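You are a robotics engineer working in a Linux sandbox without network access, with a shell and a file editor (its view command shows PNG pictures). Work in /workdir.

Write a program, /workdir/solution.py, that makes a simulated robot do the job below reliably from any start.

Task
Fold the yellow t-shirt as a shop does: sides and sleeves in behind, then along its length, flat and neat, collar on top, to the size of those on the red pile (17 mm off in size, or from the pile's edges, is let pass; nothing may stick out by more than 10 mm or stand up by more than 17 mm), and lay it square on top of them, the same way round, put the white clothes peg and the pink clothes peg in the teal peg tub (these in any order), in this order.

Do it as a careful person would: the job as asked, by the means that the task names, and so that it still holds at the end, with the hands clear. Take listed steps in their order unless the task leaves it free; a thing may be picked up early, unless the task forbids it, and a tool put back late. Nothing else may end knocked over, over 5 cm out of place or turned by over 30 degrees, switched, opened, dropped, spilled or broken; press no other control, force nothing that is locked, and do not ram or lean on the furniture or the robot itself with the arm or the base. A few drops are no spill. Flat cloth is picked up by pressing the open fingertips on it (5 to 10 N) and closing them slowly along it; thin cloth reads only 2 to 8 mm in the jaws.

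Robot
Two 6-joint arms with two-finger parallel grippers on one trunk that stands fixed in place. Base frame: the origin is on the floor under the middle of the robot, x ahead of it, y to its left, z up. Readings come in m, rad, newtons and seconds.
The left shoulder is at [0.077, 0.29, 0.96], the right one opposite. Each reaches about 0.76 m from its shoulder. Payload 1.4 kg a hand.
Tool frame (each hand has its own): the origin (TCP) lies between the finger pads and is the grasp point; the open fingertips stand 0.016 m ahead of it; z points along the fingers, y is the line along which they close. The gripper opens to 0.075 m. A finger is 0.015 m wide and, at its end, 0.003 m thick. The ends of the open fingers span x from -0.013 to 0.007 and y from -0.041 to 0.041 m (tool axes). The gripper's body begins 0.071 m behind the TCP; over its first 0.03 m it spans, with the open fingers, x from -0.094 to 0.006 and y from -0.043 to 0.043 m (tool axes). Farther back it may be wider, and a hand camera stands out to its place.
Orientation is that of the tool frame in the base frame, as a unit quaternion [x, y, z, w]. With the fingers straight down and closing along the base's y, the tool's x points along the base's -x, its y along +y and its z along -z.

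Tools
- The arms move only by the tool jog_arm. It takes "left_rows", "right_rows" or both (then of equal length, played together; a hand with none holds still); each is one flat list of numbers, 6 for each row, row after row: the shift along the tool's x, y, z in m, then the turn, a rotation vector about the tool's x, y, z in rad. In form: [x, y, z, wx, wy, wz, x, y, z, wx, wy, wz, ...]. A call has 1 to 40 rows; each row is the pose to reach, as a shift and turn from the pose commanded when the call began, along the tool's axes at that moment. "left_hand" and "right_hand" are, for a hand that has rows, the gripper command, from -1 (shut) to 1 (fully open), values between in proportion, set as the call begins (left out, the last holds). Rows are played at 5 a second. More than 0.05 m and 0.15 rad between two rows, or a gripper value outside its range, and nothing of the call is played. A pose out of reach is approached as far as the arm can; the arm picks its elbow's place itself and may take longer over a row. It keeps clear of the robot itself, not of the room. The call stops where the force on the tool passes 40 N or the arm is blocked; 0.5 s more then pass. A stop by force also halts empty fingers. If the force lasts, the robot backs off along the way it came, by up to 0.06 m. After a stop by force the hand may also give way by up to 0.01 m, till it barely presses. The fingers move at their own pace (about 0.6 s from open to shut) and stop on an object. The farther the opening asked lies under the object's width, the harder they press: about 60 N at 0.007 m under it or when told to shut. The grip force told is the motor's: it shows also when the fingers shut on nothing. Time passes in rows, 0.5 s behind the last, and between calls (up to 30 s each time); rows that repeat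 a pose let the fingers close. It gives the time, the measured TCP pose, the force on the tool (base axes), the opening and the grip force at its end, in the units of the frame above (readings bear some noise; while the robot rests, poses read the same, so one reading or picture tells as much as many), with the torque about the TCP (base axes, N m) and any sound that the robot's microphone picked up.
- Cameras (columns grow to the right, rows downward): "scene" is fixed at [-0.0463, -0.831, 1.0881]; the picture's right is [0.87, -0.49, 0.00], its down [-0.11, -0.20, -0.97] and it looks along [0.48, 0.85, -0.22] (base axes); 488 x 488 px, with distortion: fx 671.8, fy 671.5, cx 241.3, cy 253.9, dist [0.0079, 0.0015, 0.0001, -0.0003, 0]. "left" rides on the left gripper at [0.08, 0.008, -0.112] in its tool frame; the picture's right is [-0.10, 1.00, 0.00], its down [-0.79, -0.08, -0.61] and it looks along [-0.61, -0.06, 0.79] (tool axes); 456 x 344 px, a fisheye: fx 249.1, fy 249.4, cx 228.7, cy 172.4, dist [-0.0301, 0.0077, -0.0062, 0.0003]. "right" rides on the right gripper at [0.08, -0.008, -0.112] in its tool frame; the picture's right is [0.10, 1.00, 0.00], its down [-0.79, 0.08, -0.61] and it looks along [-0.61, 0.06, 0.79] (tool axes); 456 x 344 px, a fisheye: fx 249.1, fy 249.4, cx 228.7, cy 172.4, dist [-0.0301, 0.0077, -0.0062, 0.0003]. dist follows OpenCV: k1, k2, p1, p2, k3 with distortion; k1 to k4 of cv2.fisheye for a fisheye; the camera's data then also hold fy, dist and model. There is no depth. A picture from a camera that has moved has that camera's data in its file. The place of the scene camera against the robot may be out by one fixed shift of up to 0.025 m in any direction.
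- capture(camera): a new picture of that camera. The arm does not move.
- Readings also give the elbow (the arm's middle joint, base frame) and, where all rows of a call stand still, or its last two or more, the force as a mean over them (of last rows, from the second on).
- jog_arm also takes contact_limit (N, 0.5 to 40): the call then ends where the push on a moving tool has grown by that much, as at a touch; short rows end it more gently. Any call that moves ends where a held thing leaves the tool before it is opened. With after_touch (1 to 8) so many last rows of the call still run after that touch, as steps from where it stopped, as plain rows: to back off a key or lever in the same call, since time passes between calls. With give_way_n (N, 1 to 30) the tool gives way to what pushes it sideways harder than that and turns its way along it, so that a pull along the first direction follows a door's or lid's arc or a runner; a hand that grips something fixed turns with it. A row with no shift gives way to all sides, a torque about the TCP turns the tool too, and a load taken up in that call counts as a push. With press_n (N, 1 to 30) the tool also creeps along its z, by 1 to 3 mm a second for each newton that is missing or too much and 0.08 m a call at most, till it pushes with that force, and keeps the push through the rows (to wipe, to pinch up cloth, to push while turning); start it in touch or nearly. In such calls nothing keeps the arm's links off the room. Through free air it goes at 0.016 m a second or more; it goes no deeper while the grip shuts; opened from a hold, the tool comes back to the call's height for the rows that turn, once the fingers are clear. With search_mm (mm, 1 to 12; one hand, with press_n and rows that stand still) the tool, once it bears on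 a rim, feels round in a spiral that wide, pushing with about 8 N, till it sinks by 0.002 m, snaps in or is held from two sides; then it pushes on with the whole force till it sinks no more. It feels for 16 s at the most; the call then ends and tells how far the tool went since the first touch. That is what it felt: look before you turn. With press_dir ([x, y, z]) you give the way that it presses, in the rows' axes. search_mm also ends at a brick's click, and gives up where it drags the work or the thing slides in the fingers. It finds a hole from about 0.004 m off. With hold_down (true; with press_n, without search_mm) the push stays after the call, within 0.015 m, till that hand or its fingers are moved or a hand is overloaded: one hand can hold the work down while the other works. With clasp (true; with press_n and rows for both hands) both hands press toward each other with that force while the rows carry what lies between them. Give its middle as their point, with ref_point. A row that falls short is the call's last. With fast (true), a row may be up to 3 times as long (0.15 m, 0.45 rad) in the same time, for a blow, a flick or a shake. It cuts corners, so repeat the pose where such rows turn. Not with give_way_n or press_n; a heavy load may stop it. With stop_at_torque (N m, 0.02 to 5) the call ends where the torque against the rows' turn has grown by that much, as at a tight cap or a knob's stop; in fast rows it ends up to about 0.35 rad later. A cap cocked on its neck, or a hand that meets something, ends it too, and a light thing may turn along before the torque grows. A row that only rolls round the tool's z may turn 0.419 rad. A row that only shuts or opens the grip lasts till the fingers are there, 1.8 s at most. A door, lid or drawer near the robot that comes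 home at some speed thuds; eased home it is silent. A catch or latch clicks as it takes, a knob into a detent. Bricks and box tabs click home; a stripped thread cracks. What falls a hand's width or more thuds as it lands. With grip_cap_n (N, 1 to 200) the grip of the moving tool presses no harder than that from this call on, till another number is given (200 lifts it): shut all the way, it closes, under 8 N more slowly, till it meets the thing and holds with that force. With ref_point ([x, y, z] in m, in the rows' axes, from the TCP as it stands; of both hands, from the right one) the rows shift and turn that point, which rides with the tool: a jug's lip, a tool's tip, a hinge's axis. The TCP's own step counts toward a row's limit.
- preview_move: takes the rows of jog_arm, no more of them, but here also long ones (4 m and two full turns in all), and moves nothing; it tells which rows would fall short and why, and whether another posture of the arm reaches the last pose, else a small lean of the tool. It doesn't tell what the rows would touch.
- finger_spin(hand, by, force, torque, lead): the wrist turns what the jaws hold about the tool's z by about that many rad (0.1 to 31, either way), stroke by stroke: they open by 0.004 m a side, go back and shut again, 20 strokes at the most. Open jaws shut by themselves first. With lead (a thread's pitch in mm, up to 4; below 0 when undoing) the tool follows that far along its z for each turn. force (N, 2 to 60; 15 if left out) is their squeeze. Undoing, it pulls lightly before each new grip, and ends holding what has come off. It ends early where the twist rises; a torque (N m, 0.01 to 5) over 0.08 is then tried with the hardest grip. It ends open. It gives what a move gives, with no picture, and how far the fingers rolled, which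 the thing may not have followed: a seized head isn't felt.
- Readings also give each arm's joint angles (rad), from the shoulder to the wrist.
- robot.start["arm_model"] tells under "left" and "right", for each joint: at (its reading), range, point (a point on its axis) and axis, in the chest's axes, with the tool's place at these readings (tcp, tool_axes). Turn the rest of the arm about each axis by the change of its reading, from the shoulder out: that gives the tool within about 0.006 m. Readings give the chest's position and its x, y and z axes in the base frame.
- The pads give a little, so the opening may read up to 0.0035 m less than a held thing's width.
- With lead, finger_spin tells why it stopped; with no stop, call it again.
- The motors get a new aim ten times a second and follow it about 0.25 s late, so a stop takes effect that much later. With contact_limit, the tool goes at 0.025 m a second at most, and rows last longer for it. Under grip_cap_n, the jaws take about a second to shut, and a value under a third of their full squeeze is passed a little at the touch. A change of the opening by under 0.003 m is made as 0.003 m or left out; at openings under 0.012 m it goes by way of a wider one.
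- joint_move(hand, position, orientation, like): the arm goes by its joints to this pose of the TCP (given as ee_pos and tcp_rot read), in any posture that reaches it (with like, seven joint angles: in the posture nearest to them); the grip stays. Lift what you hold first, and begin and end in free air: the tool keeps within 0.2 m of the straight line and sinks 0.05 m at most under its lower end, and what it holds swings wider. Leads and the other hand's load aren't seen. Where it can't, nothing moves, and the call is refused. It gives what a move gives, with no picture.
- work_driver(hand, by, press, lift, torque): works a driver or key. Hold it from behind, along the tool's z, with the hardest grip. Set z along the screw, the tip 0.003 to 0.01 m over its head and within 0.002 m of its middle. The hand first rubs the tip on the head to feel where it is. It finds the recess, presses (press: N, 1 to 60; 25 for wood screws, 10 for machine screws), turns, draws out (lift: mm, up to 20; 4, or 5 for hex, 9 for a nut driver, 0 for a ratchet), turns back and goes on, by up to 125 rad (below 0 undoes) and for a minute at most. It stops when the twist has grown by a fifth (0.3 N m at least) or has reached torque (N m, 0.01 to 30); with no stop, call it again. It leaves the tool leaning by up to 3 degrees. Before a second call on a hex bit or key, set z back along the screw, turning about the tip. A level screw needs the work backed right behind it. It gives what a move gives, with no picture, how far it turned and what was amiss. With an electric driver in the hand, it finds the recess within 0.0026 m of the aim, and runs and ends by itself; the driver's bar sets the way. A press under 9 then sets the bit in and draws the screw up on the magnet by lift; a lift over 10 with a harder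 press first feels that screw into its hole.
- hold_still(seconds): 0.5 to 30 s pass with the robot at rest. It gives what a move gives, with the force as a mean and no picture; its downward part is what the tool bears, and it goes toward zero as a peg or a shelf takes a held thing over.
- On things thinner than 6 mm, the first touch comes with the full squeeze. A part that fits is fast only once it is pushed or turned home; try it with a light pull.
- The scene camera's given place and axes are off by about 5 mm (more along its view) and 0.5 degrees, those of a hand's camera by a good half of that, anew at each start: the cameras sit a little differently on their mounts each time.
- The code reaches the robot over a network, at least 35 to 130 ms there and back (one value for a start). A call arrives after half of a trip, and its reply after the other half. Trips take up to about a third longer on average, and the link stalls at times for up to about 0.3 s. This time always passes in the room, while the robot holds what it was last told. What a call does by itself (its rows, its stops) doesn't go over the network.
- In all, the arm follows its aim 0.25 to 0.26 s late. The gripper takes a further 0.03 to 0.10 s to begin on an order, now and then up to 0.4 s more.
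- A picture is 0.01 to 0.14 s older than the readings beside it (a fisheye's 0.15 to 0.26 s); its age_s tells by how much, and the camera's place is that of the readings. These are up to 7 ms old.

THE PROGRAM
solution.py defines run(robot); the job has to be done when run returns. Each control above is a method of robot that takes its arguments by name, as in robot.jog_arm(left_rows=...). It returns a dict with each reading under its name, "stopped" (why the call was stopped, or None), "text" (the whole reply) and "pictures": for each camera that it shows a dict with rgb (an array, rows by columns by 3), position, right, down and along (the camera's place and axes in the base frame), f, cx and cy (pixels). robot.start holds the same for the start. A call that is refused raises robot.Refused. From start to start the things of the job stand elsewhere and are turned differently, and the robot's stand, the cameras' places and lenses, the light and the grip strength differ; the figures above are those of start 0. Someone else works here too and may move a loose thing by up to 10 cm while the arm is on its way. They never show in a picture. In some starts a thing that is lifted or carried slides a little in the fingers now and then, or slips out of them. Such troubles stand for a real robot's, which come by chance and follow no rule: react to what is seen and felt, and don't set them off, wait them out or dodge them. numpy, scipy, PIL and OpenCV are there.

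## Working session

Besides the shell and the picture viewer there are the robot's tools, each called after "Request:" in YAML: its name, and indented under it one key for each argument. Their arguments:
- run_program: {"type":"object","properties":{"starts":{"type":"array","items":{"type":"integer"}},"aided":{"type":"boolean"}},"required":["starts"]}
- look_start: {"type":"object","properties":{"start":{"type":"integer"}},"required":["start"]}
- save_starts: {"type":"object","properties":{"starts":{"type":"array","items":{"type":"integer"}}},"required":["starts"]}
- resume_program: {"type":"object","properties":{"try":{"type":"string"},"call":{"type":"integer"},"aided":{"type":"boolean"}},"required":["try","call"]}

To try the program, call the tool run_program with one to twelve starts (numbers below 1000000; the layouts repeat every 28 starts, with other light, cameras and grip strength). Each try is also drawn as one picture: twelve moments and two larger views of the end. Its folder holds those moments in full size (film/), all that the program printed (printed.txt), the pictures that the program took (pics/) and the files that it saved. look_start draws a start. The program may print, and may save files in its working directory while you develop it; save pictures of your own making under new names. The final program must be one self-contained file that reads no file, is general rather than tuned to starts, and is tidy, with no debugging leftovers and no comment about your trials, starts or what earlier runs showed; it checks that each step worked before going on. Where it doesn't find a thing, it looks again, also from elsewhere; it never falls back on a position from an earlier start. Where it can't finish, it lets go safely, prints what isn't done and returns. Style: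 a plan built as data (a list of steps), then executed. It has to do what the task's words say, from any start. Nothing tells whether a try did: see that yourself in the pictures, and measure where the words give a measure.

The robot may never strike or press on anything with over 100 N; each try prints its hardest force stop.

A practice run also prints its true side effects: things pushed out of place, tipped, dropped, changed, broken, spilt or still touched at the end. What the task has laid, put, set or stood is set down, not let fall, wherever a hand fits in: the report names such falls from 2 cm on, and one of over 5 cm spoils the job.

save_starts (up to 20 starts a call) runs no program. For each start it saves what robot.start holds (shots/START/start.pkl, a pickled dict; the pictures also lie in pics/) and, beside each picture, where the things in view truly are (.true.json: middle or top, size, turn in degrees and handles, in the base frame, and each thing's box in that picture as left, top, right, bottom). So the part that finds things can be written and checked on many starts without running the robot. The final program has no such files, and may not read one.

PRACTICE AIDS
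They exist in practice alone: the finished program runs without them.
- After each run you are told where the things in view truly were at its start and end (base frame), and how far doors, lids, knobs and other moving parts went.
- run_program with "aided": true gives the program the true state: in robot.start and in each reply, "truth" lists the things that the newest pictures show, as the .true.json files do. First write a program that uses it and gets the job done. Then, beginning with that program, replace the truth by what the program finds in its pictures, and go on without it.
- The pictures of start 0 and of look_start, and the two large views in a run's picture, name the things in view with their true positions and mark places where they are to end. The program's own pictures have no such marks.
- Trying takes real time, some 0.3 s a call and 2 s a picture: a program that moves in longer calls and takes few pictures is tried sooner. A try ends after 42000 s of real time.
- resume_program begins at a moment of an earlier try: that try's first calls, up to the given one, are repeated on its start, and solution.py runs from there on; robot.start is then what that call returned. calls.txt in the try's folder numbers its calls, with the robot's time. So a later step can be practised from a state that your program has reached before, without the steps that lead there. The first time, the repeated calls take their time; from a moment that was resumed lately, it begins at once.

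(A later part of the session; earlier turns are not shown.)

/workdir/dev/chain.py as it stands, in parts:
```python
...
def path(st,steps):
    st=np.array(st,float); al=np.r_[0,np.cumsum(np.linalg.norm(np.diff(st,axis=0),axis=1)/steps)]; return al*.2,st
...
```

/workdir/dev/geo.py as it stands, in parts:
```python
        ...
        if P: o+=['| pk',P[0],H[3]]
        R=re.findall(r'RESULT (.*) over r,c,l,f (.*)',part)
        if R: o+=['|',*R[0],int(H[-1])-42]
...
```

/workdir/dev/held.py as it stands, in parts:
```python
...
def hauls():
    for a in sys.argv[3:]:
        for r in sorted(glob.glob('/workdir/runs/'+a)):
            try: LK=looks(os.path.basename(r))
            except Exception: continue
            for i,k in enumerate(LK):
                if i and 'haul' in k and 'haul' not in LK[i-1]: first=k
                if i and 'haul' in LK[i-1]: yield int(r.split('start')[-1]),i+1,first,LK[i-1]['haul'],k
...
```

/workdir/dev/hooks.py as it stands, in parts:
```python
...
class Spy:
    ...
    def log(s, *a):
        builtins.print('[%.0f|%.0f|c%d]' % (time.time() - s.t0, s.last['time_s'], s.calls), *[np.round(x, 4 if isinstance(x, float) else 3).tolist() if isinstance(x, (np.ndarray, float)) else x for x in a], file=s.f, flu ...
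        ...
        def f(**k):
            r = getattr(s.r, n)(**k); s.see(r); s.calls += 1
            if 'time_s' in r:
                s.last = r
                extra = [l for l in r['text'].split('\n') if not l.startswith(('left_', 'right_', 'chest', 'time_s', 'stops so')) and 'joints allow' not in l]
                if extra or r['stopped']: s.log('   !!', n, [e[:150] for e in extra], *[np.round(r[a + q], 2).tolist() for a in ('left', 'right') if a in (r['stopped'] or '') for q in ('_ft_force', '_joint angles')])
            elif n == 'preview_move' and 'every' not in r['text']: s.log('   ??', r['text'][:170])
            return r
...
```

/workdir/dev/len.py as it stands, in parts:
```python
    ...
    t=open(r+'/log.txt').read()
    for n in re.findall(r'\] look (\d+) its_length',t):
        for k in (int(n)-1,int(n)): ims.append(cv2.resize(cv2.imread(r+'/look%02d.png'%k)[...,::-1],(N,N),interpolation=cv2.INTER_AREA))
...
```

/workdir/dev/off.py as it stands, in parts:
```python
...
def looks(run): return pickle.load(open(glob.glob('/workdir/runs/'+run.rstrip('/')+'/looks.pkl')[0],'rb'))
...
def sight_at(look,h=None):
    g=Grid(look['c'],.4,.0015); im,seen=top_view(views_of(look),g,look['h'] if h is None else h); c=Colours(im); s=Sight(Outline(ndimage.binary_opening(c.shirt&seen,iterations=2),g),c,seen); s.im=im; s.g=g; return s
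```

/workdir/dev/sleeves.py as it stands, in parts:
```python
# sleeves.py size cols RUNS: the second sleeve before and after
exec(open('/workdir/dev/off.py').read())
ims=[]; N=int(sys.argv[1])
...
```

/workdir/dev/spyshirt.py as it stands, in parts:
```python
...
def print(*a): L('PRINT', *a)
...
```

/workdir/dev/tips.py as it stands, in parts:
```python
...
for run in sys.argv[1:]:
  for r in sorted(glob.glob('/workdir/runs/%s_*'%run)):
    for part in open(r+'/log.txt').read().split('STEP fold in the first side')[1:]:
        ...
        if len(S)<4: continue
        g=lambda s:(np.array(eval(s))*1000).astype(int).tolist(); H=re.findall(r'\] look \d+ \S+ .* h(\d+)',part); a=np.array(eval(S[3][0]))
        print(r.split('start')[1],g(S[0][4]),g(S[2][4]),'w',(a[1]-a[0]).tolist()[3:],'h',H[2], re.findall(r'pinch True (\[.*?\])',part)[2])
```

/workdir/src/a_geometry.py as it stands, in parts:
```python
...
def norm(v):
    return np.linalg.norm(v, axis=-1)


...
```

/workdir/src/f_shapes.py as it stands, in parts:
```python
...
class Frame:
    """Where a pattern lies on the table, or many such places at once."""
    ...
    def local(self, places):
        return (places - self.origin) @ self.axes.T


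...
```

View /workdir/pics/tmp.png

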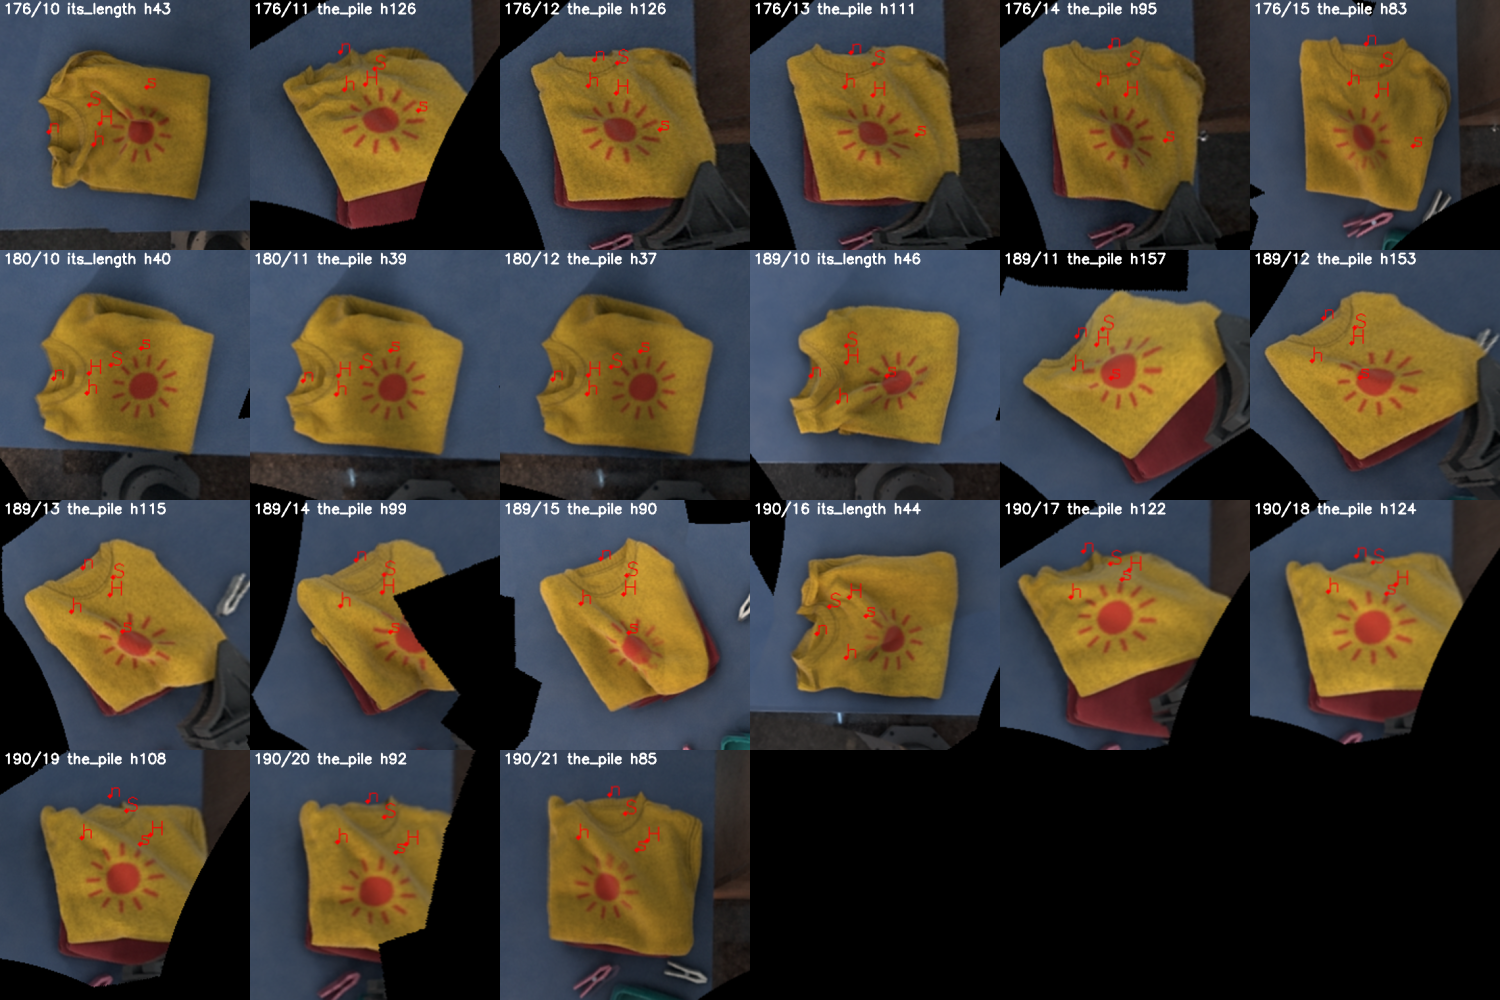

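```bash
cd /workdir; for r in runs/046_* runs/047_* runs/048_* runs/050_*; do if grep -q 'seen' $r/log.txt; then echo "${r#*start}: $(sed -n '/STEP lay it on/,/RESULT\|PRINT/p' $r/log.txt | python3 -c "
import sys,re,numpy as np
o=[]
for l in sys.stdin:
    m=re.search(r'MOVED folded red t-shirt (\[.*?\]) (\[.*?\])',l)
    if m: o.append('M'+str(((np.array(eval(m[2]))-eval(m[1]))*1000).round().astype(int).tolist()).replace(' ',''))
    elif ' seen ' in l: o.append('L')
    elif 'follow' in l: o.append('z%d'%eval(l[l.index('[[') :])[0][2])
    elif 'pinch' in l: o.append('P'+l.split()[3])
    elif 'haul' in l and not o: a=l.split(); h=a[2]+a[3]
    elif 'open from' in l: o.append('O')
print(h,*o)")"; fi; done; sed -n 1,60p dev/hooks.py
```

```text
112: r-0.1 P[8.1] L z-4 L M[-2,-6,0] z-3 L z-4 L z0 O
114: l-0.35 P[7.6] L z-8 L z-8 L z-7 L z2 O P[8.4] L M[0,-9,0] z-12 L z-13 L z-2 L z-11 O
123: r-0.35 P[7.8] L z-4 L z-7 L z-9 L z-5 O
128: l-0.35 P[7.6] L z1 L z7 L z3 L z0 O
141: r0.15 P[7.8] M[-7,-15,0] z-5 L z-4 L z-3 L z-3 L z-3 O
142: l-0.35 P[7.6] M[1,-10,0] z-10 L M[-2,-10,0] z-5 L z-9 L z-11 O
143: r0.15 P[6.8] z-3 L z-2 L z-2 L z-1 L O
144: r0.15 P[7.7] M[-7,-7,0] z-5 L z-4 L z0 L z-3 L O
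146: r-0.35 P[8.5] M[-28,-18,0] z-6 L z-5 L z-5 L z-4 L z-5 O
147: r0.15 P[7.8] M[-5,-13,0] z-3 L z-3 L z-3 L z-2 L z-2 O
150: r0.15 P[8.1] z-3 L z-1 L z-1 L z-4 L z-1 O
151: r-0.1 P[7.7] z-7 L M[6,-12,0] z-9 L z-7 L z-12 L z-7 O
154: r-0.1 P[8.4] z1 z1 z4 z-5 z-6 L z-10 L z0 L z1 L z-1 O
156: r-0.1 P[7.3] z-24 z2 z-1 z4 M[4,-7,0] z0 L M[4,-8,0] z-6 L z-3 L z-1 L O
157: r-0.35 P[7.7] z25 z31 z19 z9 z5 L M[5,-26,0] z-7 L M[1,-6,0] z-4 L z-3 L z-1 O
159: r-0.1 P[7.8] z32 z32 z21 z10 z1 L M[-20,-22,0] z2 L z-1 L z-2 L z-4 O
160: r0.15 P[5.9] z8 z7 z5 z0 z0 L z0 L z-1 L z-3 L z-3 O
161: r0.15 P[6.3] z31 z30 z16 z6 z0 L z1 L z-3 L z-6 L z-3 O
163: r0.15 P[6.0] z30 z28 z14 z3 z-2 L z1 L z-4 L z-4 O
164: r-0.1 P[7.4] z4 z4 z2 M[-14,-17,0] z-3 M[-13,-9,0] z-4 L M[-5,-2,0] z-7 L z-6 L z-5 L z-5 O
165: r0.15 P[6.8] z30 z31 z19 z10 z-2 L z-1 L z-2 L z-2 L z-4 O
166: r0.15 P[7.8] z6 z3 z3 z-3 M[-8,-13,0] z-4 L M[-5,-6,0] z-4 L z-3 L z-2 L z-5 O
176: r0.15 P[6.7] z-8 L z-6 L z1 L z-1 L z-4 O
177: r0.15 P[8.0] z-7 L z-2 L z0 L z1 L z-3 O
185: r-0.35 P[8.7] z-16 L z-6 L z1 L z-4 L z-3 O
189: r0.15 P[7.9] z-10 L z-3 L z0 L z-1 L z-5 O
190: r-0.1 P[7.0] M[-6,-12,0] z-9 L z-5 L z1 L z-6 L z-4 O
191: r0.15 P[7.4] z-9 L z-1 L z0 L z-3 L z0 O
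import os, time, pickle, builtins, traceback
START = int(os.getcwd().split('start')[-1].split('_')[0]) if 'start' in os.getcwd() else -1
class Spy:
    def __init__(s, robot):
        s.r = robot; s.start = robot.start; s.Refused = robot.Refused; s.calls = 0
        if 'arm_model' not in s.start or s.start.get('time_s', 1) > 0:
            s.start = robot.hold_still(seconds=.5); s.start['pictures'] = {c: robot.capture(camera=c)['pictures'][c] for c in ('left', 'right')}; s.calls = 3
        s.last = s.start; s.truth = {}; s.t0 = time.time(); s.f = open('log.txt', 'w'); s.see(robot.start)
    def see(s, r):
        for t in r.get('truth', [])[::-1]:
            if 'centre' in t and not (t['name'].startswith('folded') and t['centre'][2] < .76) and 'brass' not in t['name']:
                o = s.truth.get(t['name']); s.truth[t['name']] = t
                if o and t['name'].endswith(('red t-shirt', 'tub')) and np.linalg.norm(np.subtract(o['centre'], t['centre'])) > .004: s.log('   MOVED', t['name'], o['centre'], t['centre'])
    def log(s, *a):
        builtins.print('[%.0f|%.0f|c%d]' % (time.time() - s.t0, s.last['time_s'], s.calls), *[np.round(x, 4 if isinstance(x, float) else 3).tolist() if isinstance(x, (np.ndarray, float)) else x for x in a], file=s.f, flush=True)
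    def __getattr__(s, n):
        def f(**k):
            r = getattr(s.r, n)(**k); s.see(r); s.calls += 1
            if 'time_s' in r:
                s.last = r
                extra = [l for l in r['text'].split('\n') if not l.startswith(('left_', 'right_', 'chest', 'time_s', 'stops so')) and 'joints allow' not in l]
                if extra or r['stopped']: s.log('   !!', n, [e[:150] for e in extra], *[np.round(r[a + q], 2).tolist() for a in ('left', 'right') if a in (r['stopped'] or '') for q in ('_ft_force', '_joint angles')])
            elif n == 'preview_move' and 'every' not in r['text']: s.log('   ??', r['text'][:170])
            return r
        return f
def save(name, img): cv2.imwrite(name + '.png', np.clip(img[..., ::-1], 0, 255).astype(np.uint8))
```

```bash
cd /workdir; cat > dev/hauls.py <<'E'
# hauls.py RUNS: end game of each haul
import sys,glob,re,numpy as np
for run in sys.argv[1:]:
  for r in sorted(glob.glob('/workdir/runs/%s_*'%run)):
    for part in open(r+'/log.txt').read().split('STEP lay it on')[1:]:
        part=part.split('STEP')[0]; R=re.findall(r'RESULT (.*) over r,c,l,f (.*)',part)
        if not R: continue
        H=re.findall(r'haul (\w) (\S+) cost (\S+) from (\[.*?\]) (\S+) tw (\[.*?\]) expect (\[.*?\]) (\S+) end (\[.*?\]) (\S+)',part.split('pinch True')[1])
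        S=re.findall(r'seen (\[.*?\]) (\S+) hold (\[.*?\]) hand (\[.*?\]) (\S+)',part); h=re.findall(r'\] look \d+ \S+ .* h(\d+)',part)
        mv=sum(np.linalg.norm(np.subtract(eval(a),eval(b))) for a,b in re.findall(r'MOVED folded red t-shirt (\[.*?\]) (\[.*?\])',part))
        e=float(H[0][1])
        print((' '.join(map(str,[r.split('start')[1],H[0][0],e,'t0',H[0][4],'nom',H[0][8],'| d',*['%.2f'%(float(s[1])-float(x[7])) for s,x in zip(S,H)],'| last',S[-1][0],S[-1][1],'hand',S[-1][3],'tw %.2f'%(float(S[-1][4])-e),'end',H[-1][8],'|',*R[0],int(h[-1])-42 if h else '','mv%d'%(mv*1000)]))).replace(', ',','))
E
python3 dev/hauls.py 047 048 050
```

```text
141 r 0.17 t0 1.75 nom [66,-53] | d -0.20 0.04 0.05 0.01 | last [4,6] 0.044 hand [78,-55] tw 0.30 end [75,-64] | [183,212] [14,-1] -0.018 [22,-8,-12,-5] 49 mv16
143 r 0.08 t0 1.43 nom [68,-58] | d 0.02 -0.05 0.01 -0.01 | last [2,2] 0.006 hand [69,-59] tw 0.24 end [70,-67] | [189,217] [-2,2] 0.026 [0,-4,10,-7] 36 mv0
144 r 0.16 t0 1.51 nom [67,-61] | d -0.01 0.04 -0.00 0.00 | last [9,1] 0.049 hand [76,-63] tw 0.14 end [73,-70] | [199,220] [14,-2] 0.034 [22,2,7,-1] 44 mv9
146 r -0.47 t0 1.92 nom [68,-55] | d -0.15 -0.06 0.08 -0.00 | last [5,5] 0.028 hand [76,-53] tw 0.38 end [74,-59] | [189,205] [25,26] -0.135 [33,19,-14,-26] 38 mv33
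147 r 0.16 t0 1.9 nom [67,-62] | d -0.08 0.01 0.03 0.04 | last [2,8] 0.079 hand [81,-54] tw 0.15 end [77,-68] | [185,214] [5,2] -0.036 [4,-5,-1,-1] 37 mv13
150 r 0.16 t0 1.33 nom [72,-57] | d -0.07 -0.00 0.10 0.01 | last [-3,4] 0.049 hand [75,-69] tw 0.20 end [76,-77] | [195,218] [0,-8] 0.018 [8,-10,4,3] 45 mv0
151 r -0.08 t0 0.61 nom [74,-54] | d 0.09 -0.03 0.05 0.04 | last [-6,0] 0.067 hand [95,-76] tw -0.04 end [96,-85] | [212,210] [1,-5] -0.01 [27,-9,13,0] 41 mv13
154 r -0.08 t0 0.39 nom [69,-61] | d 0.15 0.09 0.03 -0.01 | last [-10,-6] 0.096 hand [72,-86] tw -0.09 end [74,-90] | [198,231] [-4,-21] 0.09 [0,-14,18,23] 48 mv0
157 r -0.33 t0 0.55 nom [72,-54] | d 0.00 0.00 0.03 0.06 | last [-11,-2] 0.003 hand [60,-95] tw 0.05 end [67,-98] | [203,217] [0,-14] -0.01 [8,-18,16,14] 34 mv32
159 r -0.09 t0 1.31 nom [64,-59] | d 0.11 -0.06 0.01 -0.00 | last [-8,2] 0.017 hand [63,-71] tw 0.09 end [68,-76] | [179,216] [-6,-1] 0.004 [-8,-7,4,-3] 45 mv29
160 r 0.17 t0 0.97 nom [65,-65] | d 0.09 0.07 -0.04 -0.01 | last [-10,5] 0.012 hand [77,-82] tw -0.21 end [85,-90] | [196,235] [3,-8] 0.017 [7,2,6,18] 34 mv0
161 r 0.18 t0 0.9 nom [63,-65] | d 0.17 0.01 0.05 0.01 | last [0,1] 0.073 hand [73,-89] tw -0.15 end [70,-98] | [181,238] [1,-12] -0.015 [-1,-3,6,19] 39 mv0
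163 r 0.15 t0 1.43 nom [67,-70] | d 0.23 0.06 -0.04 | last [0,-1] 0.086 hand [92,-82] tw -0.26 end [87,-93] | [195,233] [9,-12] 0.033 [13,-8,4,15] 36 mv0
164 r -0.09 t0 1.74 nom [67,-67] | d 0.00 0.00 0.06 -0.10 | last [3,-15] -0.105 hand [60,-96] tw 0.11 end [74,-89] | [182,223] [8,-8] -0.137 [15,-11,-2,14] 37 mv43
165 r 0.17 t0 1.3 nom [71,-59] | d -0.04 0.06 0.08 0.01 | last [-3,8] 0.062 hand [73,-68] tw -0.08 end [74,-80] | [198,224] [1,-4] -0.109 [19,-1,9,9] 36 mv0
166 r 0.07 t0 1.49 nom [59,-70] | d 0.00 0.00 0.00 0.00 | last [-5,6] 0.018 hand [55,-62] tw 0.10 end [60,-69] | [166,213] [-23,-7] 0.142 [-22,-2,10,10] 33 mv23
176 r 0.16 t0 1.43 nom [60,-61] | d 0.04 0.05 0.08 0.09 | last [-13,9] 0.136 hand [58,-67] tw -0.12 end [56,-86] | [198,229] [8,1] -0.075 [25,3,1,15] 41 mv0
177 r 0.16 t0 1.37 nom [62,-60] | d 0.15 0.11 0.25 0.00 | last [-11,-21] 0.103 hand [69,-86] tw -0.51 end [69,-86] | [190,208] [24,5] -0.182 [32,2,-13,19] 59 mv0
185 r -0.33 t0 0.57 nom [64,-57] | d 0.08 0.07 -0.04 0.03 | last [-2,19] 0.046 hand [64,-56] tw -0.18 end [63,-71] | [202,215] [6,15] -0.035 [17,10,2,-9] 53 mv0
189 r 0.17 t0 0.94 nom [61,-57] | d 0.08 0.04 0.08 0.08 | last [-10,6] 0.112 hand [59,-70] tw -0.16 end [57,-84] | [182,219] [-8,5] -0.075 [-6,6,8,5] 48 mv0
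190 r -0.09 t0 1.56 nom [67,-55] | d 0.01 0.03 0.11 -0.00 | last [-9,6] 0.058 hand [73,-71] tw -0.07 end [75,-79] | [214,216] [8,9] -0.032 [24,6,9,-3] 43 mv13
```

```bash
cd /workdir; cat dev/off.py; cat > dev/endgame.py <<'E'
exec(open('/workdir/dev/off.py').read())
import re
def feats(P,o):
    x,y=P.local(o.points).T; m=lambda v,k,f: f(v[k]) if k.any() else np.nan
    return np.array([m(x,abs(y-.05)<.02,np.min),m(x,abs(y+.06)<.02,np.min),m(x,abs(y-.05)<.02,np.max),m(x,abs(y+.06)<.02,np.max),m(y,x<0,np.max),m(y,x>0,np.max),m(y,abs(x+.05)<.015,np.min),m(y,abs(x-.05)<.015,np.min)])*1000
D=[]
for run in sys.argv[1:]:
  for r in sorted(glob.glob('/workdir/runs/%s_*'%run)):
    LK=None
    for part in open(r+'/log.txt').read().split('STEP lay it on')[1:]:
        part=part.split('STEP')[0]
        if 'RESULT' not in part: continue
        try: LK=LK or looks(os.path.basename(r))
        except Exception: break
        N=[int(n) for n in re.findall(r'\] look (\d+) ',part)]; S=re.findall(r'seen (\[.*?\]) (\S+) hold (\[.*?\]) hand (\[.*?\]) (\S+)',part)
        H=re.findall(r'haul (\w) (\S+) cost (\S+) from (\[.*?\]) (\S+) tw (\[.*?\]) expect (\[.*?\]) (\S+) end (\[.*?\]) (\S+)',part.split('pinch True')[1])
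        P=Frame(*next(LK[n-1]['haul']['pile'] for n in N if 'haul' in LK[n-1])); N=N[-len(S)-1:]
        if len(N)!=len(S)+1: continue
        F=[feats(P,sight_at(LK[n-1]).outline) for n in N]; hands=[eval(s[3]) for s in S]+[eval(H[-1][8])]
        mv=sum(np.linalg.norm(np.subtract(eval(a),eval(b))) for a,b in re.findall(r'MOVED folded red t-shirt (\[.*?\]) (\[.*?\])',part))
        D.append(dict(s=r.split('start')[1],F=np.array(F),hands=np.array(hands,float),nom=np.array(eval(H[0][8])),tw=[float(s[4])-float(H[0][1]) for s in S],mv=mv))
pickle.dump(D,open('/tmp/eg.pkl','wb'))
for d in D: print(d['s'],str([d['hands'][-2].astype(int).tolist(),(d['hands'][-1]-d['hands'][-2]).astype(int).tolist(),np.nan_to_num(d['F'][-2]).round().astype(int).tolist(),np.nan_to_num(d['F'][-1]-d['F'][-2]).round().astype(int).tolist(),'corner',np.nan_to_num(d['F'][-1][[3,7]]-d['hands'][-1]).round().astype(int).tolist(),round(d['tw'][-1],2)]).replace(' ',''))
E
python3 dev/endgame.py 047 048 050
```

```text
# offline access to the sources and to saved looks
import glob,pickle,os,sys
exec(''.join(open(f).read() for f in sorted(glob.glob('/workdir/src/[a-y]_*.py'))))
def save(name, img): cv2.imwrite('/workdir/pics/'+name + '.png', np.clip(img[..., ::-1], 0, 255).astype(np.uint8))
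_S=pickle.load(open('/workdir/shots/0/start.pkl','rb'))
ARMS={s:Arm(s,_S) for s in ('left','right')}
def views_of(look):
    out=[]
    for t in look['views']:
        v=View(ARMS[t[0]],t[1] if t[1].ndim==3 else cv2.imdecode(t[1],1)[...,::-1]); v.position,v.axes,v.shut=t[2:5]; out.append(v)
    return out
def looks(run): return pickle.load(open(glob.glob('/workdir/runs/'+run.rstrip('/')+'/looks.pkl')[0],'rb'))
def survey_of(n):
    D=pickle.load(open('/workdir/dev/sv/%d.pkl'%n,'rb'))
    for s,e in zip(('left','right'),D['errors']): ARMS[s]=Arm(s,D['start']); ARMS[s].error=e
    return D
def tile(ims,cols):
    ims=list(ims)
    while len(ims)%cols: ims.append(0*ims[0])
    return np.vstack([np.hstack(ims[i:i+cols]) for i in range(0,len(ims),cols)])
class _Robot: start=_S
_RIG=[]
def scene_of(n):
    if not _RIG: _RIG.append(Rig(_Robot))
    sc=Scene(_RIG[0]); D = pickle.load(open('/workdir/dev/scene/%d.pkl' % n, 'rb')); sc.rig.left.error, sc.rig.right.error = D['errors']; sc.survey.table, sc.survey.places, sc.shirt = D['table'], D['places'], disc(D['heap'], .17)
    sc.pile = Frame(*D['pile']); sc.things = {k: Block(**b) for k, b in D['things'].items()}
    for a in sc.rig.arms: a.aim=a.rest_joints()
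    return sc
def draw_scene(sc,g):
    P=g.all_places(); im=np.zeros(P.shape[:2]+(3,),np.uint8); im[sc.survey.margin(P)>0]=(60,80,110)
    for k,b in list(sc.things.items())+[('t',TRUNK[0])]: im[b.gap(P)<0]={'pile':(190,50,50),'tub':(0,150,130)}.get(k,(130,130,130))
    for a in sc.rig.arms: cv2.circle(im,tuple(g.pixels(a.base).astype(int)),int(.65/g.cell),(0,160,0))
    return im
def sight_at(look,h=None):
    g=Grid(look['c'],.4,.0015); im,seen=top_view(views_of(look),g,look['h'] if h is None else h); c=Colours(im); s=Sight(Outline(ndimage.binary_opening(c.shirt&seen,iterations=2),g),c,seen); s.im=im; s.g=g; return s
141 [[78,-55],[-3,-9],[-95,-89,94,77,113,111,-103,-102],[12,12,22,29,-9,-5,-2,-7],'corner',[31,-46],0.3]
143 [[69,-59],[1,-8],[-106,-90,102,102,111,103,-99,-95],[1,-1,-7,-9,0,7,-4,-13],'corner',[23,-41],0.24]
144 [[76,-63],[-3,-7],[-100,-83,113,102,101,113,-106,-113],[4,2,4,-8,-4,4,-3,1],'corner',[21,-42],0.14]
146 [[76,-53],[-2,-6],[-101,-84,114,127,119,102,-63,-64],[30,5,14,-15,6,31,-6,-19],'corner',[38,-24],0.38]
147 [[81,-54],[-4,-14],[-106,-88,99,103,114,110,-88,-96],[12,2,-4,-5,-3,-1,-9,-17],'corner',[21,-44],0.15]
150 [[75,-69],[1,-8],[-103,-103,98,128,108,117,-108,-128],[6,6,0,-28,-12,-12,-6,10],'corner',[24,-41],0.2]
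151 [[95,-76],[1,-9],[-113,-105,87,85,96,113,-107,-96],[6,8,14,36,-2,-8,-1,-19],'corner',[25,-29],-0.04]
154 [[72,-86],[2,-4],[-118,-105,92,99,94,111,-129,-93],[6,4,1,-4,-8,-10,3,-41],'corner',[21,-45],-0.09]
157 [[60,-95],[7,-3],[-114,-110,98,71,99,93,-118,-101],[3,9,-3,32,-2,0,2,-27],'corner',[36,-30],0.05]
159 [[63,-71],[5,-5],[-103,-99,90,107,110,111,-107,-125],[5,4,-7,-22,-2,-5,0,14],'corner',[17,-35],0.09]
160 [[77,-82],[8,-8],[-113,-104,92,107,123,127,-119,-134],[12,12,9,-7,-21,-11,-4,4],'corner',[15,-39],-0.21]
161 [[73,-89],[-3,-9],[-99,-88,90,101,114,123,-126,-145],[5,2,2,-9,-14,-12,-1,12],'corner',[22,-36],-0.15]
163 [[92,-82],[-5,-11],[-92,-96,109,128,116,119,-126,-119],[13,8,-1,-23,-9,-15,0,-10],'corner',[18,-36],-0.26]
164 [[60,-96],[14,7],[-101,-98,106,113,99,94,-112,-127],[24,6,3,-17,4,8,-3,-2],'corner',[21,-39],0.11]
165 [[73,-68],[1,-12],[-101,-101,110,91,119,118,-108,-68],[4,-3,3,5,-4,-16,-3,-55],'corner',[22,-43],-0.08]
166 [[55,-62],[5,-7],[-169,-129,56,87,122,122,-117,-110],[64,27,-1,-16,-15,-10,-5,3],'corner',[11,-38],0.1]
176 [[58,-67],[-2,-19],[-109,-89,120,106,125,129,-96,-119],[15,0,0,-13,-7,-14,-11,-10],'corner',[37,-44],-0.12]
177 [[69,-86],[0,0],[-79,-50,125,135,122,115,-76,-116],[-1,-2,2,-22,-5,2,-7,-13],'corner',[44,-43],-0.51]
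185 [[64,-56],[-1,-15],[-100,-83,106,67,124,121,-83,-86],[3,-6,6,36,1,0,4,-20],'corner',[39,-35],-0.18]
189 [[59,-70],[-2,-14],[-115,-89,92,21,129,119,-91,38],[13,-8,-4,58,-8,-8,-7,-158],'corner',[22,-36],-0.16]
190 [[73,-71],[2,-8],[-113,-100,88,70,116,123,-90,-72],[12,1,30,41,-4,-3,-6,-37],'corner',[35,-30],-0.07]
```

```bash
cd /workdir; cat dev/x18.py | head -40; for s in 164 166 159 165; do grep -B3 -A9 'STEP lay it' runs/048_start$s/log.txt | grep -E 'STEP|packet|pinch' | cut -c1-100; done; sed -n '312,324p' runs/048_start164/calls.txt | cut -c1-100; ls runs/048_start164 | head -50 | tr '\n' ' '
```

```text
def run(robot):
    global SPY
    SPY = Spy(robot); rig = Rig(SPY); sc = Scene(rig); pegs = Pegs(rig, sc, Hands(rig, sc))
    sc.explore(); keep_scene(sc); sc.tub_turn = sc.things['tub'].turn; L('survey', sc.survey.fit, sc.survey.table)
    def shot(n):
        c = sc.things['tub'].centre; save('look%d' % n, top_view(list(rig.look_round(rig.by_distance(c)[0], disc(c, .07), 1)), Grid(c, .2 if n == 0 else .08, .001 if n == 0 else .0004), .015)[0])
    try:
        for n in sorted(PEGS, key=lambda n: sc.things[n].centre @ left_of(heading(sc.survey.table[0]))): pegs.clear_away(n)
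    except Trouble as e: L('TROUBLE', e)
    keep_scene(sc); shot(0)
    for n in PEGS:
        try: pegs.put_in_tub(n)
        except Trouble as e: L('TROUBLE', e)
    shot(1)
[1342|452|c294]   packet [0.19, 0.237] [0.417, 0.311] 6.2648
[1342|452|c294] STEP lay it on the pile
[1350|462|c301]   packet [0.178, 0.227] [0.658, -0.185] 4.5139
[1350|462|c301]   packet [0.19, 0.236] [0.416, 0.311] 6.2673
[1393|474|c307]   pinch True [7.4] [[-1.0, -1.0, 0.0]]
[2490|714|c429]   packet [0.174, 0.243] [0.434, 0.232] 6.3855
[2490|714|c429] STEP lay it on the pile
[2499|725|c436]   packet [0.181, 0.224] [0.633, -0.298] 4.8964
[2499|725|c436]   packet [0.174, 0.243] [0.434, 0.233] 6.3881
[2537|738|c442]   pinch True [7.8] [[-0.0, -1.0, 0.0]]
[1332|428|c290]   packet [0.183, 0.221] [0.42, 0.249] 6.4314
[1332|428|c290] STEP lay it on the pile
[1339|437|c297]   packet [0.18, 0.227] [0.612, -0.216] 5.1095
[1339|437|c297]   packet [0.183, 0.221] [0.42, 0.249] 6.4329
[1380|448|c303]   pinch True [7.8] [[-0.0, -1.0, -1.0]]
[1639|473|c302]   packet [0.198, 0.221] [0.374, 0.314] 6.1131
[1639|473|c302] STEP lay it on the pile
[1646|481|c309]   packet [0.179, 0.224] [0.583, -0.084] 4.798
[1646|481|c309]   packet [0.198, 0.221] [0.374, 0.314] 6.1052
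[1692|493|c315]   pinch True [6.8] [[3.0, -2.0, 2.0]]
312 483.6 s jog_arm
313 483.7 s capture
314 484.9 s jog_arm
315 485.0 s capture
316 486.2 s jog_arm
317 488.6 s jog_arm
318 488.7 s capture
319 488.9 s capture
320 490.2 s jog_arm
321 491.4 s jog_arm
322 491.5 s capture
323 491.7 s capture
324 492.8 s jog_arm
board10_07.png board10_10.png board10_13.png board10_16.png calls.txt film film.png log.txt look01.png look02.png look03.png look04.png look05.png look06.png look07.png look08.png look09.png look10.png look11.png look12.png look13.png look14.png look15.png looks.pkl pics printed.txt side10.png side11.png side12.png side13.png side14.png side15.png solution.py 
```

```bash
cd /workdir; cat src/c_motion.py
```

```text
# ---------------------------------------------------------------- motion

class Rig:
    """Moves both arms in the base frame, making up for their calibration and friction."""

    def __init__(self, robot):
        self.robot = robot
        self.left, self.right = Arm("left", robot.start), Arm("right", robot.start)
        self.arms = self.right.partner, self.left.partner = [self.left, self.right]
        self.outlooks = {arm: self.make_outlooks(arm) for arm in self.arms}

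    def note(self, reply):
        for arm in self.arms:
            arm.update(reply)

    def get_in_step(self, arm, q):
        """An absolute move, after which the commanded pose is known."""
        p, tool = forward(arm.base, q)
        reply = self.robot.joint_move(hand=arm.side, position=(p - TIP_AHEAD * tool[:, 2]).tolist(),
                                      orientation=Rotation.from_matrix(tool).as_quat().tolist())
        arm.way = np.sign(q - arm.read)
        self.note(reply)
        arm.aim, arm.command, arm.in_step = q.copy(), q.copy(), True

    def recover(self, arm):
        """After a call that broke off: up into free air and back in step."""
        p, tool = forward(arm.base, arm.read)
        away = 0.04 * UP * (p[2] < TABLE + 0.12) + 0.02 * unit(forward(arm.base, arm.rest_joints())[0] - p)
        self.note(self.robot.jog_arm(**{arm.side + "_rows": [float(x) for share in (0.7, 1.4)
                                                             for x in (*(share * tool.T @ away), 0, 0, 0)]}))
        for q in (np.clip(arm.read, JOINT_LOW + 0.05, JOINT_HIGH - 0.05), arm.rest_joints()):
            try:
                return self.get_in_step(arm, q)
            except self.robot.Refused:
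                continue
        raise Trouble(f"the {arm.side} arm is stuck")

    @staticmethod
    def commands(arm, track, pushes):
        """Joint commands that lead the track by the friction and press down with the given forces."""
        way, last, out = arm.way, arm.aim, []
        for q, push in zip(track, pushes):
            way = np.clip(way + (q - last) / 0.004, -1, 1)
            points, axes, tool = skeleton(arm.base, q)
            torque = np.cross(axes, points[5] + tool @ TIP - points) @ (-push * UP)
            out.append(q + JOINT_LAG * way + torque / JOINT_STIFFNESS)
            last = q
        return np.clip(out, JOINT_LOW - [0, 0, 0.08, 0.03, 0.03, 0.04], JOINT_HIGH + 0.035), way

    def play(self, tracks, jaws=None, push=0.0, settle=0):
        """Plays joint tracks of equal length; False if the robot broke them off."""
        count = len(next(iter(tracks.values())))
        plans, ways = {}, {}
        for arm, track in tracks.items():
            commands, ways[arm] = self.commands(arm, track, np.broadcast_to(push, count))
            plans[arm] = [arm.command, *commands, *[commands[-1]] * settle]
        longest, i = 0.0, 1
        while i < len(plans[arm]):
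            size = max(self.row_size(a, plan[i - 1], plan[i]) for a, plan in plans.items())
            if size > 2.9:
                for plan in plans.values():
                    plan.insert(i, (plan[i - 1] + plan[i]) / 2)
            else:
                longest, i = max(longest, size), i + 1
        for first in range(1, i, 40):
            call = {"fast": True} if longest > 0.98 else {}
            for arm, plan in plans.items():
                call[arm.side + "_rows"] = self.rows(arm, plan[first - 1], plan[first:first + 40])
                if jaws and arm in jaws:
                    arm.jaw = jaws[arm]
                    call[arm.side + "_hand"] = float(np.clip(2 * arm.jaw / JAW_OPEN - 1, -1, 1))
            reply = self.robot.jog_arm(**call)
            self.note(reply)
            if reply["stopped"] or "out of reach" in reply["text"]:
                for arm in plans:
                    arm.aim, arm.command, arm.in_step = arm.read.copy(), arm.read.copy(), False
                return False
        for arm, plan in plans.items():
            arm.aim, arm.command, arm.way = np.array(tracks[arm][-1]), plan[-1], ways[arm]
        return True

    def allows(self, tracks):
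        """Asks the robot whether it would follow these tracks."""
        call = {}
        for arm, track in tracks.items():
            commands = self.commands(arm, track, np.zeros(len(track)))[0]
            call[arm.side + "_rows"] = self.rows(arm, arm.command, commands[::-1 - len(track) // 40][::-1])
        try:
            return "would meet" not in self.robot.preview_move(**call)["text"]
        except self.robot.Refused:
            return True

    @staticmethod
    def rows(arm, origin, commands):
        p0, tool0 = forward(arm.base, origin)
        rows = []
        for q in commands:
            p, tool = forward(arm.base, q)
            rows += [*(tool0.T @ (p - p0 - TIP_AHEAD * (tool[:, 2] - tool0[:, 2]))), *turn_of(tool0.T @ tool)]
        return [float(x) for x in rows]

    def row_size(self, arm, q0, q1):
        row = self.rows(arm, q0, [q1])
        return max(norm(row[:3]) / 0.05, norm(row[3:]) / 0.15)

    def swing(self, goals, jaws=None, settle=0, floor=0.1):
        """Moves by the joints through free air, keeping the fingertips `floor` above the table on the way."""
        count = int(max(np.ceil(abs((q - arm.aim) * [1, 1, 1, 0.7, 0.7, 0.6]).max() / 0.2) for arm, q in goals.items()))
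        count = max(count, 1)
        tracks = {}
        for arm, goal in goals.items():
            tracks[arm] = [arm.aim + (goal - arm.aim) * i / count for i in range(1, count + 1)]
            for q in tracks[arm][:-1]:
                while forward(arm.base, q)[0][2] < TABLE + floor and q[1] > -0.9:
                    q[1] -= 0.03
        if not self.play(tracks, jaws, settle=settle):
            for arm in goals:
                self.recover(arm)

    def grip(self, jaws, rows=3, push=0.0):
        return self.play({arm: [arm.aim] * rows for arm in jaws}, jaws, push)

    def rest(self, *arms):
        goals = {arm: arm.rest_joints() for arm in arms if abs(arm.rest_joints() - arm.aim).max() > 0.02}
        if goals:
            self.swing(goals)

    def snap(self, arm):
        return View(arm, np.array(self.robot.capture(camera=arm.side)["pictures"][arm.side]["rgb"]))

    def view_from(self, arm, q):
        self.swing({arm: q}, {arm: 0.0}, settle=2)
        if arm.width > 0.004:
            self.grip({arm: 0.0}, 2)
        return self.snap(arm)

    @staticmethod
    def make_outlooks(arm):
        """Postures well above the table to look from, with the camera's place and axes in each."""
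        postures = np.random.default_rng(1).uniform([-1.2, -0.5, 0.5, 0.3, -0.8, -1.8], [1.2, 1.3, 2.0, 1.48, 0.8, 1.8],
                                                    (7000, 6))
        kept = []
        for q in postures:
            p, tool = forward(arm.base, q)
            if p[2] > TABLE + 0.17 and 0.22 < p[0] < 0.7 and tool[2, 2] < -0.5 and -0.1 < p[1] * arm.sign < 0.48:
                kept.append((q, p + tool @ arm.mount[0], tool @ arm.mount[1]))
        return [np.array(column) for column in zip(*kept)]

    def outlook_quality(self, arm, points):
        """For each outlook and point, how sharply and how squarely the point is seen past the other arm."""
        _, places, axes = self.outlooks[arm]
        offsets = points - places[:, None]
        at = np.clip(arm.lens.pixels(offsets @ axes), 0, [455, 343]).astype(int)
        clear = ndimage.binary_erosion(clear_pixels(arm.side, True), iterations=6)
        balls = bodies(arm.partner.base, arm.partner.aim)[3] - places[:, None]
        along = np.maximum(unit(offsets) @ balls.transpose(0, 2, 1), 0)
        hidden = (norm(balls)[:, None]**2 - along**2 < BALLS**2).any(-1)
        return (clear[at[..., 1], at[..., 0]] & ~hidden) * abs(offsets[..., 2])**3 / norm(offsets)**4

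    def free_outlooks(self, arm):
        """Parks the other arm unless it holds something, and tells which outlooks can be reached past it."""
        other = arm.partner
        if not other.holding:
            self.rest(other)
        balls = bodies(arm.base, np.linspace(arm.rest_joints(), self.outlooks[arm][0], 3)[1:])[3]
        gaps = norm(balls[..., None, :] - bodies(other.base, other.aim)[3]) - BALLS - BALLS[:, None]
        return gaps.min((0, 2, 3)) > 0.05

    def look_at(self, arm, places, count):
        """`count` views that together show these places on the table best."""
        quality = self.free_outlooks(arm)[:, None] * self.outlook_quality(arm, on_plane(places, 0.0))
        chosen = []
        for _ in range(3 * count):
            chosen = chosen[1:] if len(chosen) == count else chosen
            had = quality[chosen].max(0) if chosen else 0.0
            chosen.append(np.log(np.maximum(quality, had) + 0.01 * quality + 0.05).sum(1).argmax())
        postures = sorted(self.outlooks[arm][0][chosen], key=lambda q: abs(q - arm.aim).max())
        return [self.view_from(arm, np.clip(q - arm.joint_error(q), JOINT_LOW, JOINT_HIGH)) for q in postures]

    def look_round(self, arm, places, count):
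        """Views of these places from `count` different sides, taken as they are asked for."""
        self.rest(arm.partner)
        postures, cameras, _ = self.outlooks[arm]
        merit = np.log(self.outlook_quality(arm, on_plane(places, 0.02)) + 0.05).sum(1)
        for _ in range(count):
            best = merit.argmax()
            merit[norm(cameras - cameras[best]) < 0.09] = -np.inf
            yield self.view_from(arm, np.clip(postures[best] - arm.joint_error(postures[best]), JOINT_LOW, JOINT_HIGH))

    def by_distance(self, place):
        return sorted(self.arms, key=lambda arm: (arm.holding, arm.distance(place)))
```

```bash
cd /workdir; python3 dev/sheet.py '048_start164/board*.png' '048_start164/side11.png' '048_start166/board*.png' '048_start166/side20.png' '048_start159/board*.png' '048_start159/side11.png' 5 300 2>&1 | tail -3; cat dev/sheet.py
```

```text
  File "/workdir/dev/sheet.py", line 4, in <module>
    cols=int(sys.argv[2]);sz=int(sys.argv[3]); ims=[cv2.imread(f) for f in fs] or [np.zeros((1,100,3),np.uint8)]; h=sz*ims[0].shape[0]//ims[0].shape[1]
ValueError: invalid literal for int() with base 10: '048_start164/side11.png'
# sheet.py 'glob glob ...' cols size   (globs relative to /workdir/runs)
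import sys,glob,cv2,numpy as np
fs=[f for g in sys.argv[1].replace(',',' ').split() for f in sorted(glob.glob('/workdir/runs/'+g))]
cols=int(sys.argv[2]);sz=int(sys.argv[3]); ims=[cv2.imread(f) for f in fs] or [np.zeros((1,100,3),np.uint8)]; h=sz*ims[0].shape[0]//ims[0].shape[1]
ims=[cv2.resize(i,(sz,h),interpolation=cv2.INTER_AREA if i.shape[1]>sz else cv2.INTER_CUBIC) for i in ims]
while len(ims)%cols: ims.append(0*ims[0])
cv2.imwrite('/workdir/pics/tmp.png',np.vstack([np.hstack(ims[i:i+cols]) for i in range(0,len(ims),cols)]))
```

```bash
cd /workdir; python3 dev/sheet.py '048_start164/board*.png 048_start164/side11.png 048_start166/board*.png 048_start166/side20.png 048_start159/board*.png 048_start159/side11.png' 5 300 2>&1 | tail -3
```

```text
(no output)
```

View /workdir/pics/tmp.png

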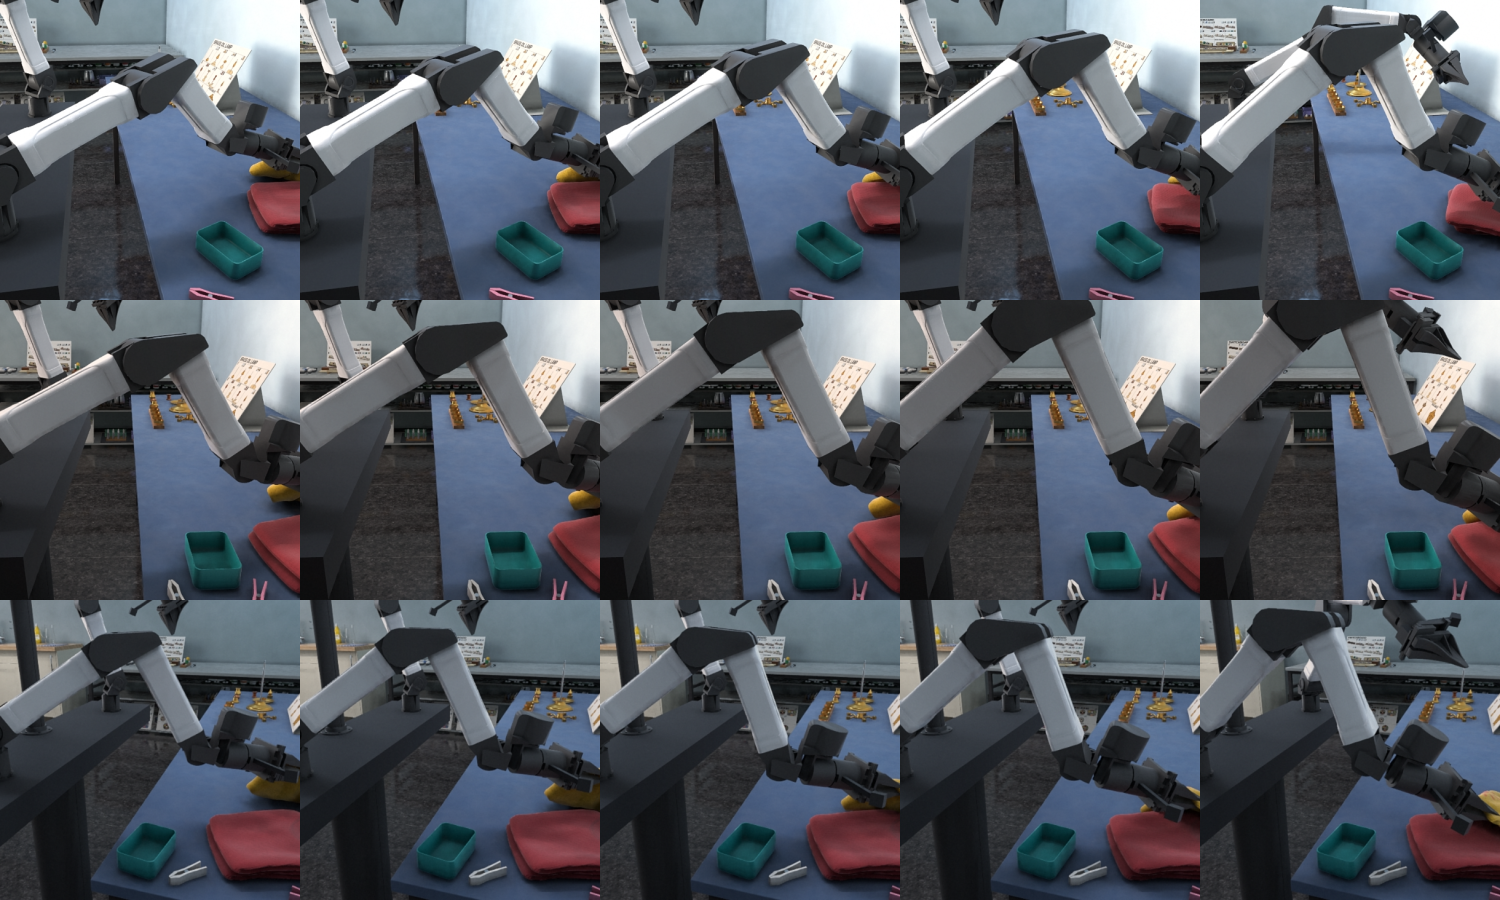

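```bash
cd /workdir; grep -l load_scene dev/x*.py; head -14 dev/x17.py | cut -c1-260; grep -n "get_in_step" src/*.py; cat dev/ed.py; cat dev/dry.py | head -50
```

```text
def run(robot):
    spy = Spy(robot); rig = Rig(spy); sv = Survey(rig); out = {}
    try: sv.run()
    except Trouble as e: spy.log('TROUBLE', e)
    spy.log(len(sv.views), sv.fit, sv.table, {k: v.round(3).tolist() for k, v in sv.places.items()})
    pack = lambda V: [(v.arm.side, v.rgb, v.position, v.axes, v.shut, v.q, v.way) for v in V]
    out = dict(views=pack(sv.views), table=sv.table, places=sv.places, errors=[a.error for a in rig.arms])
    for name, half in (('pile', .15), ('tub', .07), ('white peg', .05), ('pink peg', .05)):
        if name in sv.places:
            c = sv.places[name]; arm = min(rig.arms, key=lambda a: a.distance(c)); rig.rest(rig.other(arm))
            Q = rig.outlook_quality(arm, on_plane(Grid(c, half, half / 3).all_places().reshape(-1, 2), .02)); order = list(np.argsort(-np.log(Q + .05).sum(1))); C = rig.outlooks[arm][1]; ch = [order[0]]
            for _ in range(2): ch.append(next(i for i in order if norm(C[ch] - C[i]).min() > .09))
            out[name] = dict(views=pack([rig.view_from(arm, q - arm.joint_error(q)) for q in rig.outlooks[arm][0][ch]]))
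    out['truth'] = spy.truth; out['start'] = robot.start; pickle.dump(out, open('/workdir/dev/sv/%d.pkl' % START, 'wb'))
src/c_motion.py:16:    def get_in_step(self, arm, q):
src/c_motion.py:33:                return self.get_in_step(arm, q)
src/d_survey.py:166:            self.rig.get_in_step(arm, arm.rest_joints())
def sub(p,*pairs):
    import glob
    p=glob.glob('/workdir/'+p+'*')[0]; s=open(p).read()
    for a,b in zip(pairs[::2],pairs[1::2]):
        if isinstance(a,tuple): i=s.index(a[0]); j=s.index(a[1],i) if a[1] else len(s); s=s[:i]+b+s[j:]
        else:
            assert a in s,(p,a); s=s.replace(a,b)
    open(p,'w').write(s)
# whole solution.py (with hooks) against a fake robot with ideal cloth: python3 dev/dry.py layout [tail]
import os,sys,pickle
N=int(sys.argv[1]); os.makedirs('/tmp/dry_start%d'%N,exist_ok=True); os.chdir('/tmp/dry_start%d'%N)
exec(open('/workdir/solution.py').read())
class R:
  def capture(camera): return dict(pictures={camera:dict(rgb=np.zeros((4,4,3)))})
  start=pickle.load(open('/workdir/shots/0/start.pkl','rb')); Refused=KeyError
def keep_scene(sc): pass
def play(s,tracks,jaws=None,push=0.,settle=0):
    for a,t in tracks.items(): a.aim=a.read=a.command=np.array(t[-1]); a.in_step=True; a.width=.0065; s.commands(a,t,np.broadcast_to(push,len(t)))
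    return True
Rig.grip=lambda s,j,*a: [setattr(x,'width',0) for x in j]
Rig.play=play; Rig.allows=lambda s,t: True
HALF=[(0,0),(.159,0),(.159,.258),*CUFF,(.21,.343),(.173,.373),SHOULDER_END]+HALF_COLLAR; FULL=np.array(HALF+mirrored(HALF)); W={}
def explore(sc):
    load_scene(sc,N); W.update(P=cv2.convexHull(np.float32(disc(sc.shirt.mean(0),.1)))[:,0],up=None,sc=sc); [sc.things.pop(p,0) for p in PEGS]
    for a in sc.rig.arms: a.aim=a.rest_joints()
    SPY.truth={'yellow t-shirt':dict(own_corners=[[0,0,0]]*2+[[.4,.2,0]]*2,neck=[0,0,0],corners=[[0,0,0]]*4,centre=[0,0,0],top_z=.75),'folded red t-shirt':dict(centre=[0,0,0],yaw=0)}
Scene.explore=explore
def clear_away(s,n): pass
Pegs.clear_away=Pegs.put_in_tub=clear_away; Scene.find_pile=lambda s: None
def snap(rig,arm):
    v=View(arm,None); g=Grid((.5,.2),.6,.001); im=np.zeros((g.size,g.size,3),np.uint8); im[:]=(70,90,125); cv2.fillPoly(im,[g.pixels(W['P']).round().astype(np.int32)],(180,140,30))
    if W['up'] is not None: cv2.circle(im,tuple(g.pixels(W['up']).astype(int)),25,(170,50,30),-1)
    v.rgb=g.sample(im,v.ground(np.stack(np.meshgrid(np.arange(456),np.arange(344)),-1),W.get('h',.005))); v.rgb[300:,170:290]=60; return v
Rig.snap=snap
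watch(Lay,'ways',lambda s,r,g,f,*a: W.update(lay=s,f=f))
def laid(hands,r,course,*a):
    f,lay,w=W['f'],W['lay'],course.ways; n=NOTE[0]; RECT=np.array([(-.094,-.115),(.094,-.115),(.094,.115),(-.094,.115)]); mid=np.mean([x.places[-1,:2] for x in w],0)
    if n in('any','end'): W.update(P=f(lay.rim.widened(.01)))
    elif n=='ends':
        g=Frame((0,0),f.turn+np.pi-.9); g=Frame(f(0,.5)-g(.159,0),g.turn); W.update(P=g(FULL[1:-4]))
    elif n=='side': W.update(P=f(FULL.clip(-1,[.15,1])),up=f(0,.283))
    elif n=='first_side': W.update(P=f(FULL.clip(-1,[.097,1])),up=None)
    elif n=='second_side': pass
    elif n=='second_sleeve': W.update(P=f(FULL.clip([-.09,-1],[.097,1])))
    else:
        g=Frame(mid+.075*f.up,f.turn+np.pi) if n=='its_length' else W['sc'].pile if n=='the_pile' else Frame(Frame(mid,w[0].closing[-1]-np.pi)(-.082,.015),w[0].closing[-1]-np.pi)
        W.update(P=g(RECT),up=g(0,-.04),h=.015+.042*(n=='the_pile'))
watch(Hands,'set_down',laid)
PK=np.array([(-.094,-.113),(.094,-.113),(.094,.089),*np.subtract(HALF_COLLAR+mirrored(HALF_COLLAR),(0,.324)),(-.094,.089)])
watch(Haul,'ways',lambda h,r,*a: a and W.update(P=h.expected(PK),up=h.expected(0,-.04),h=.055))
run(R); builtins.print(''.join(l[:170] for l in open('log.txt').readlines()[-int((sys.argv+[4])[2]):]))
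```

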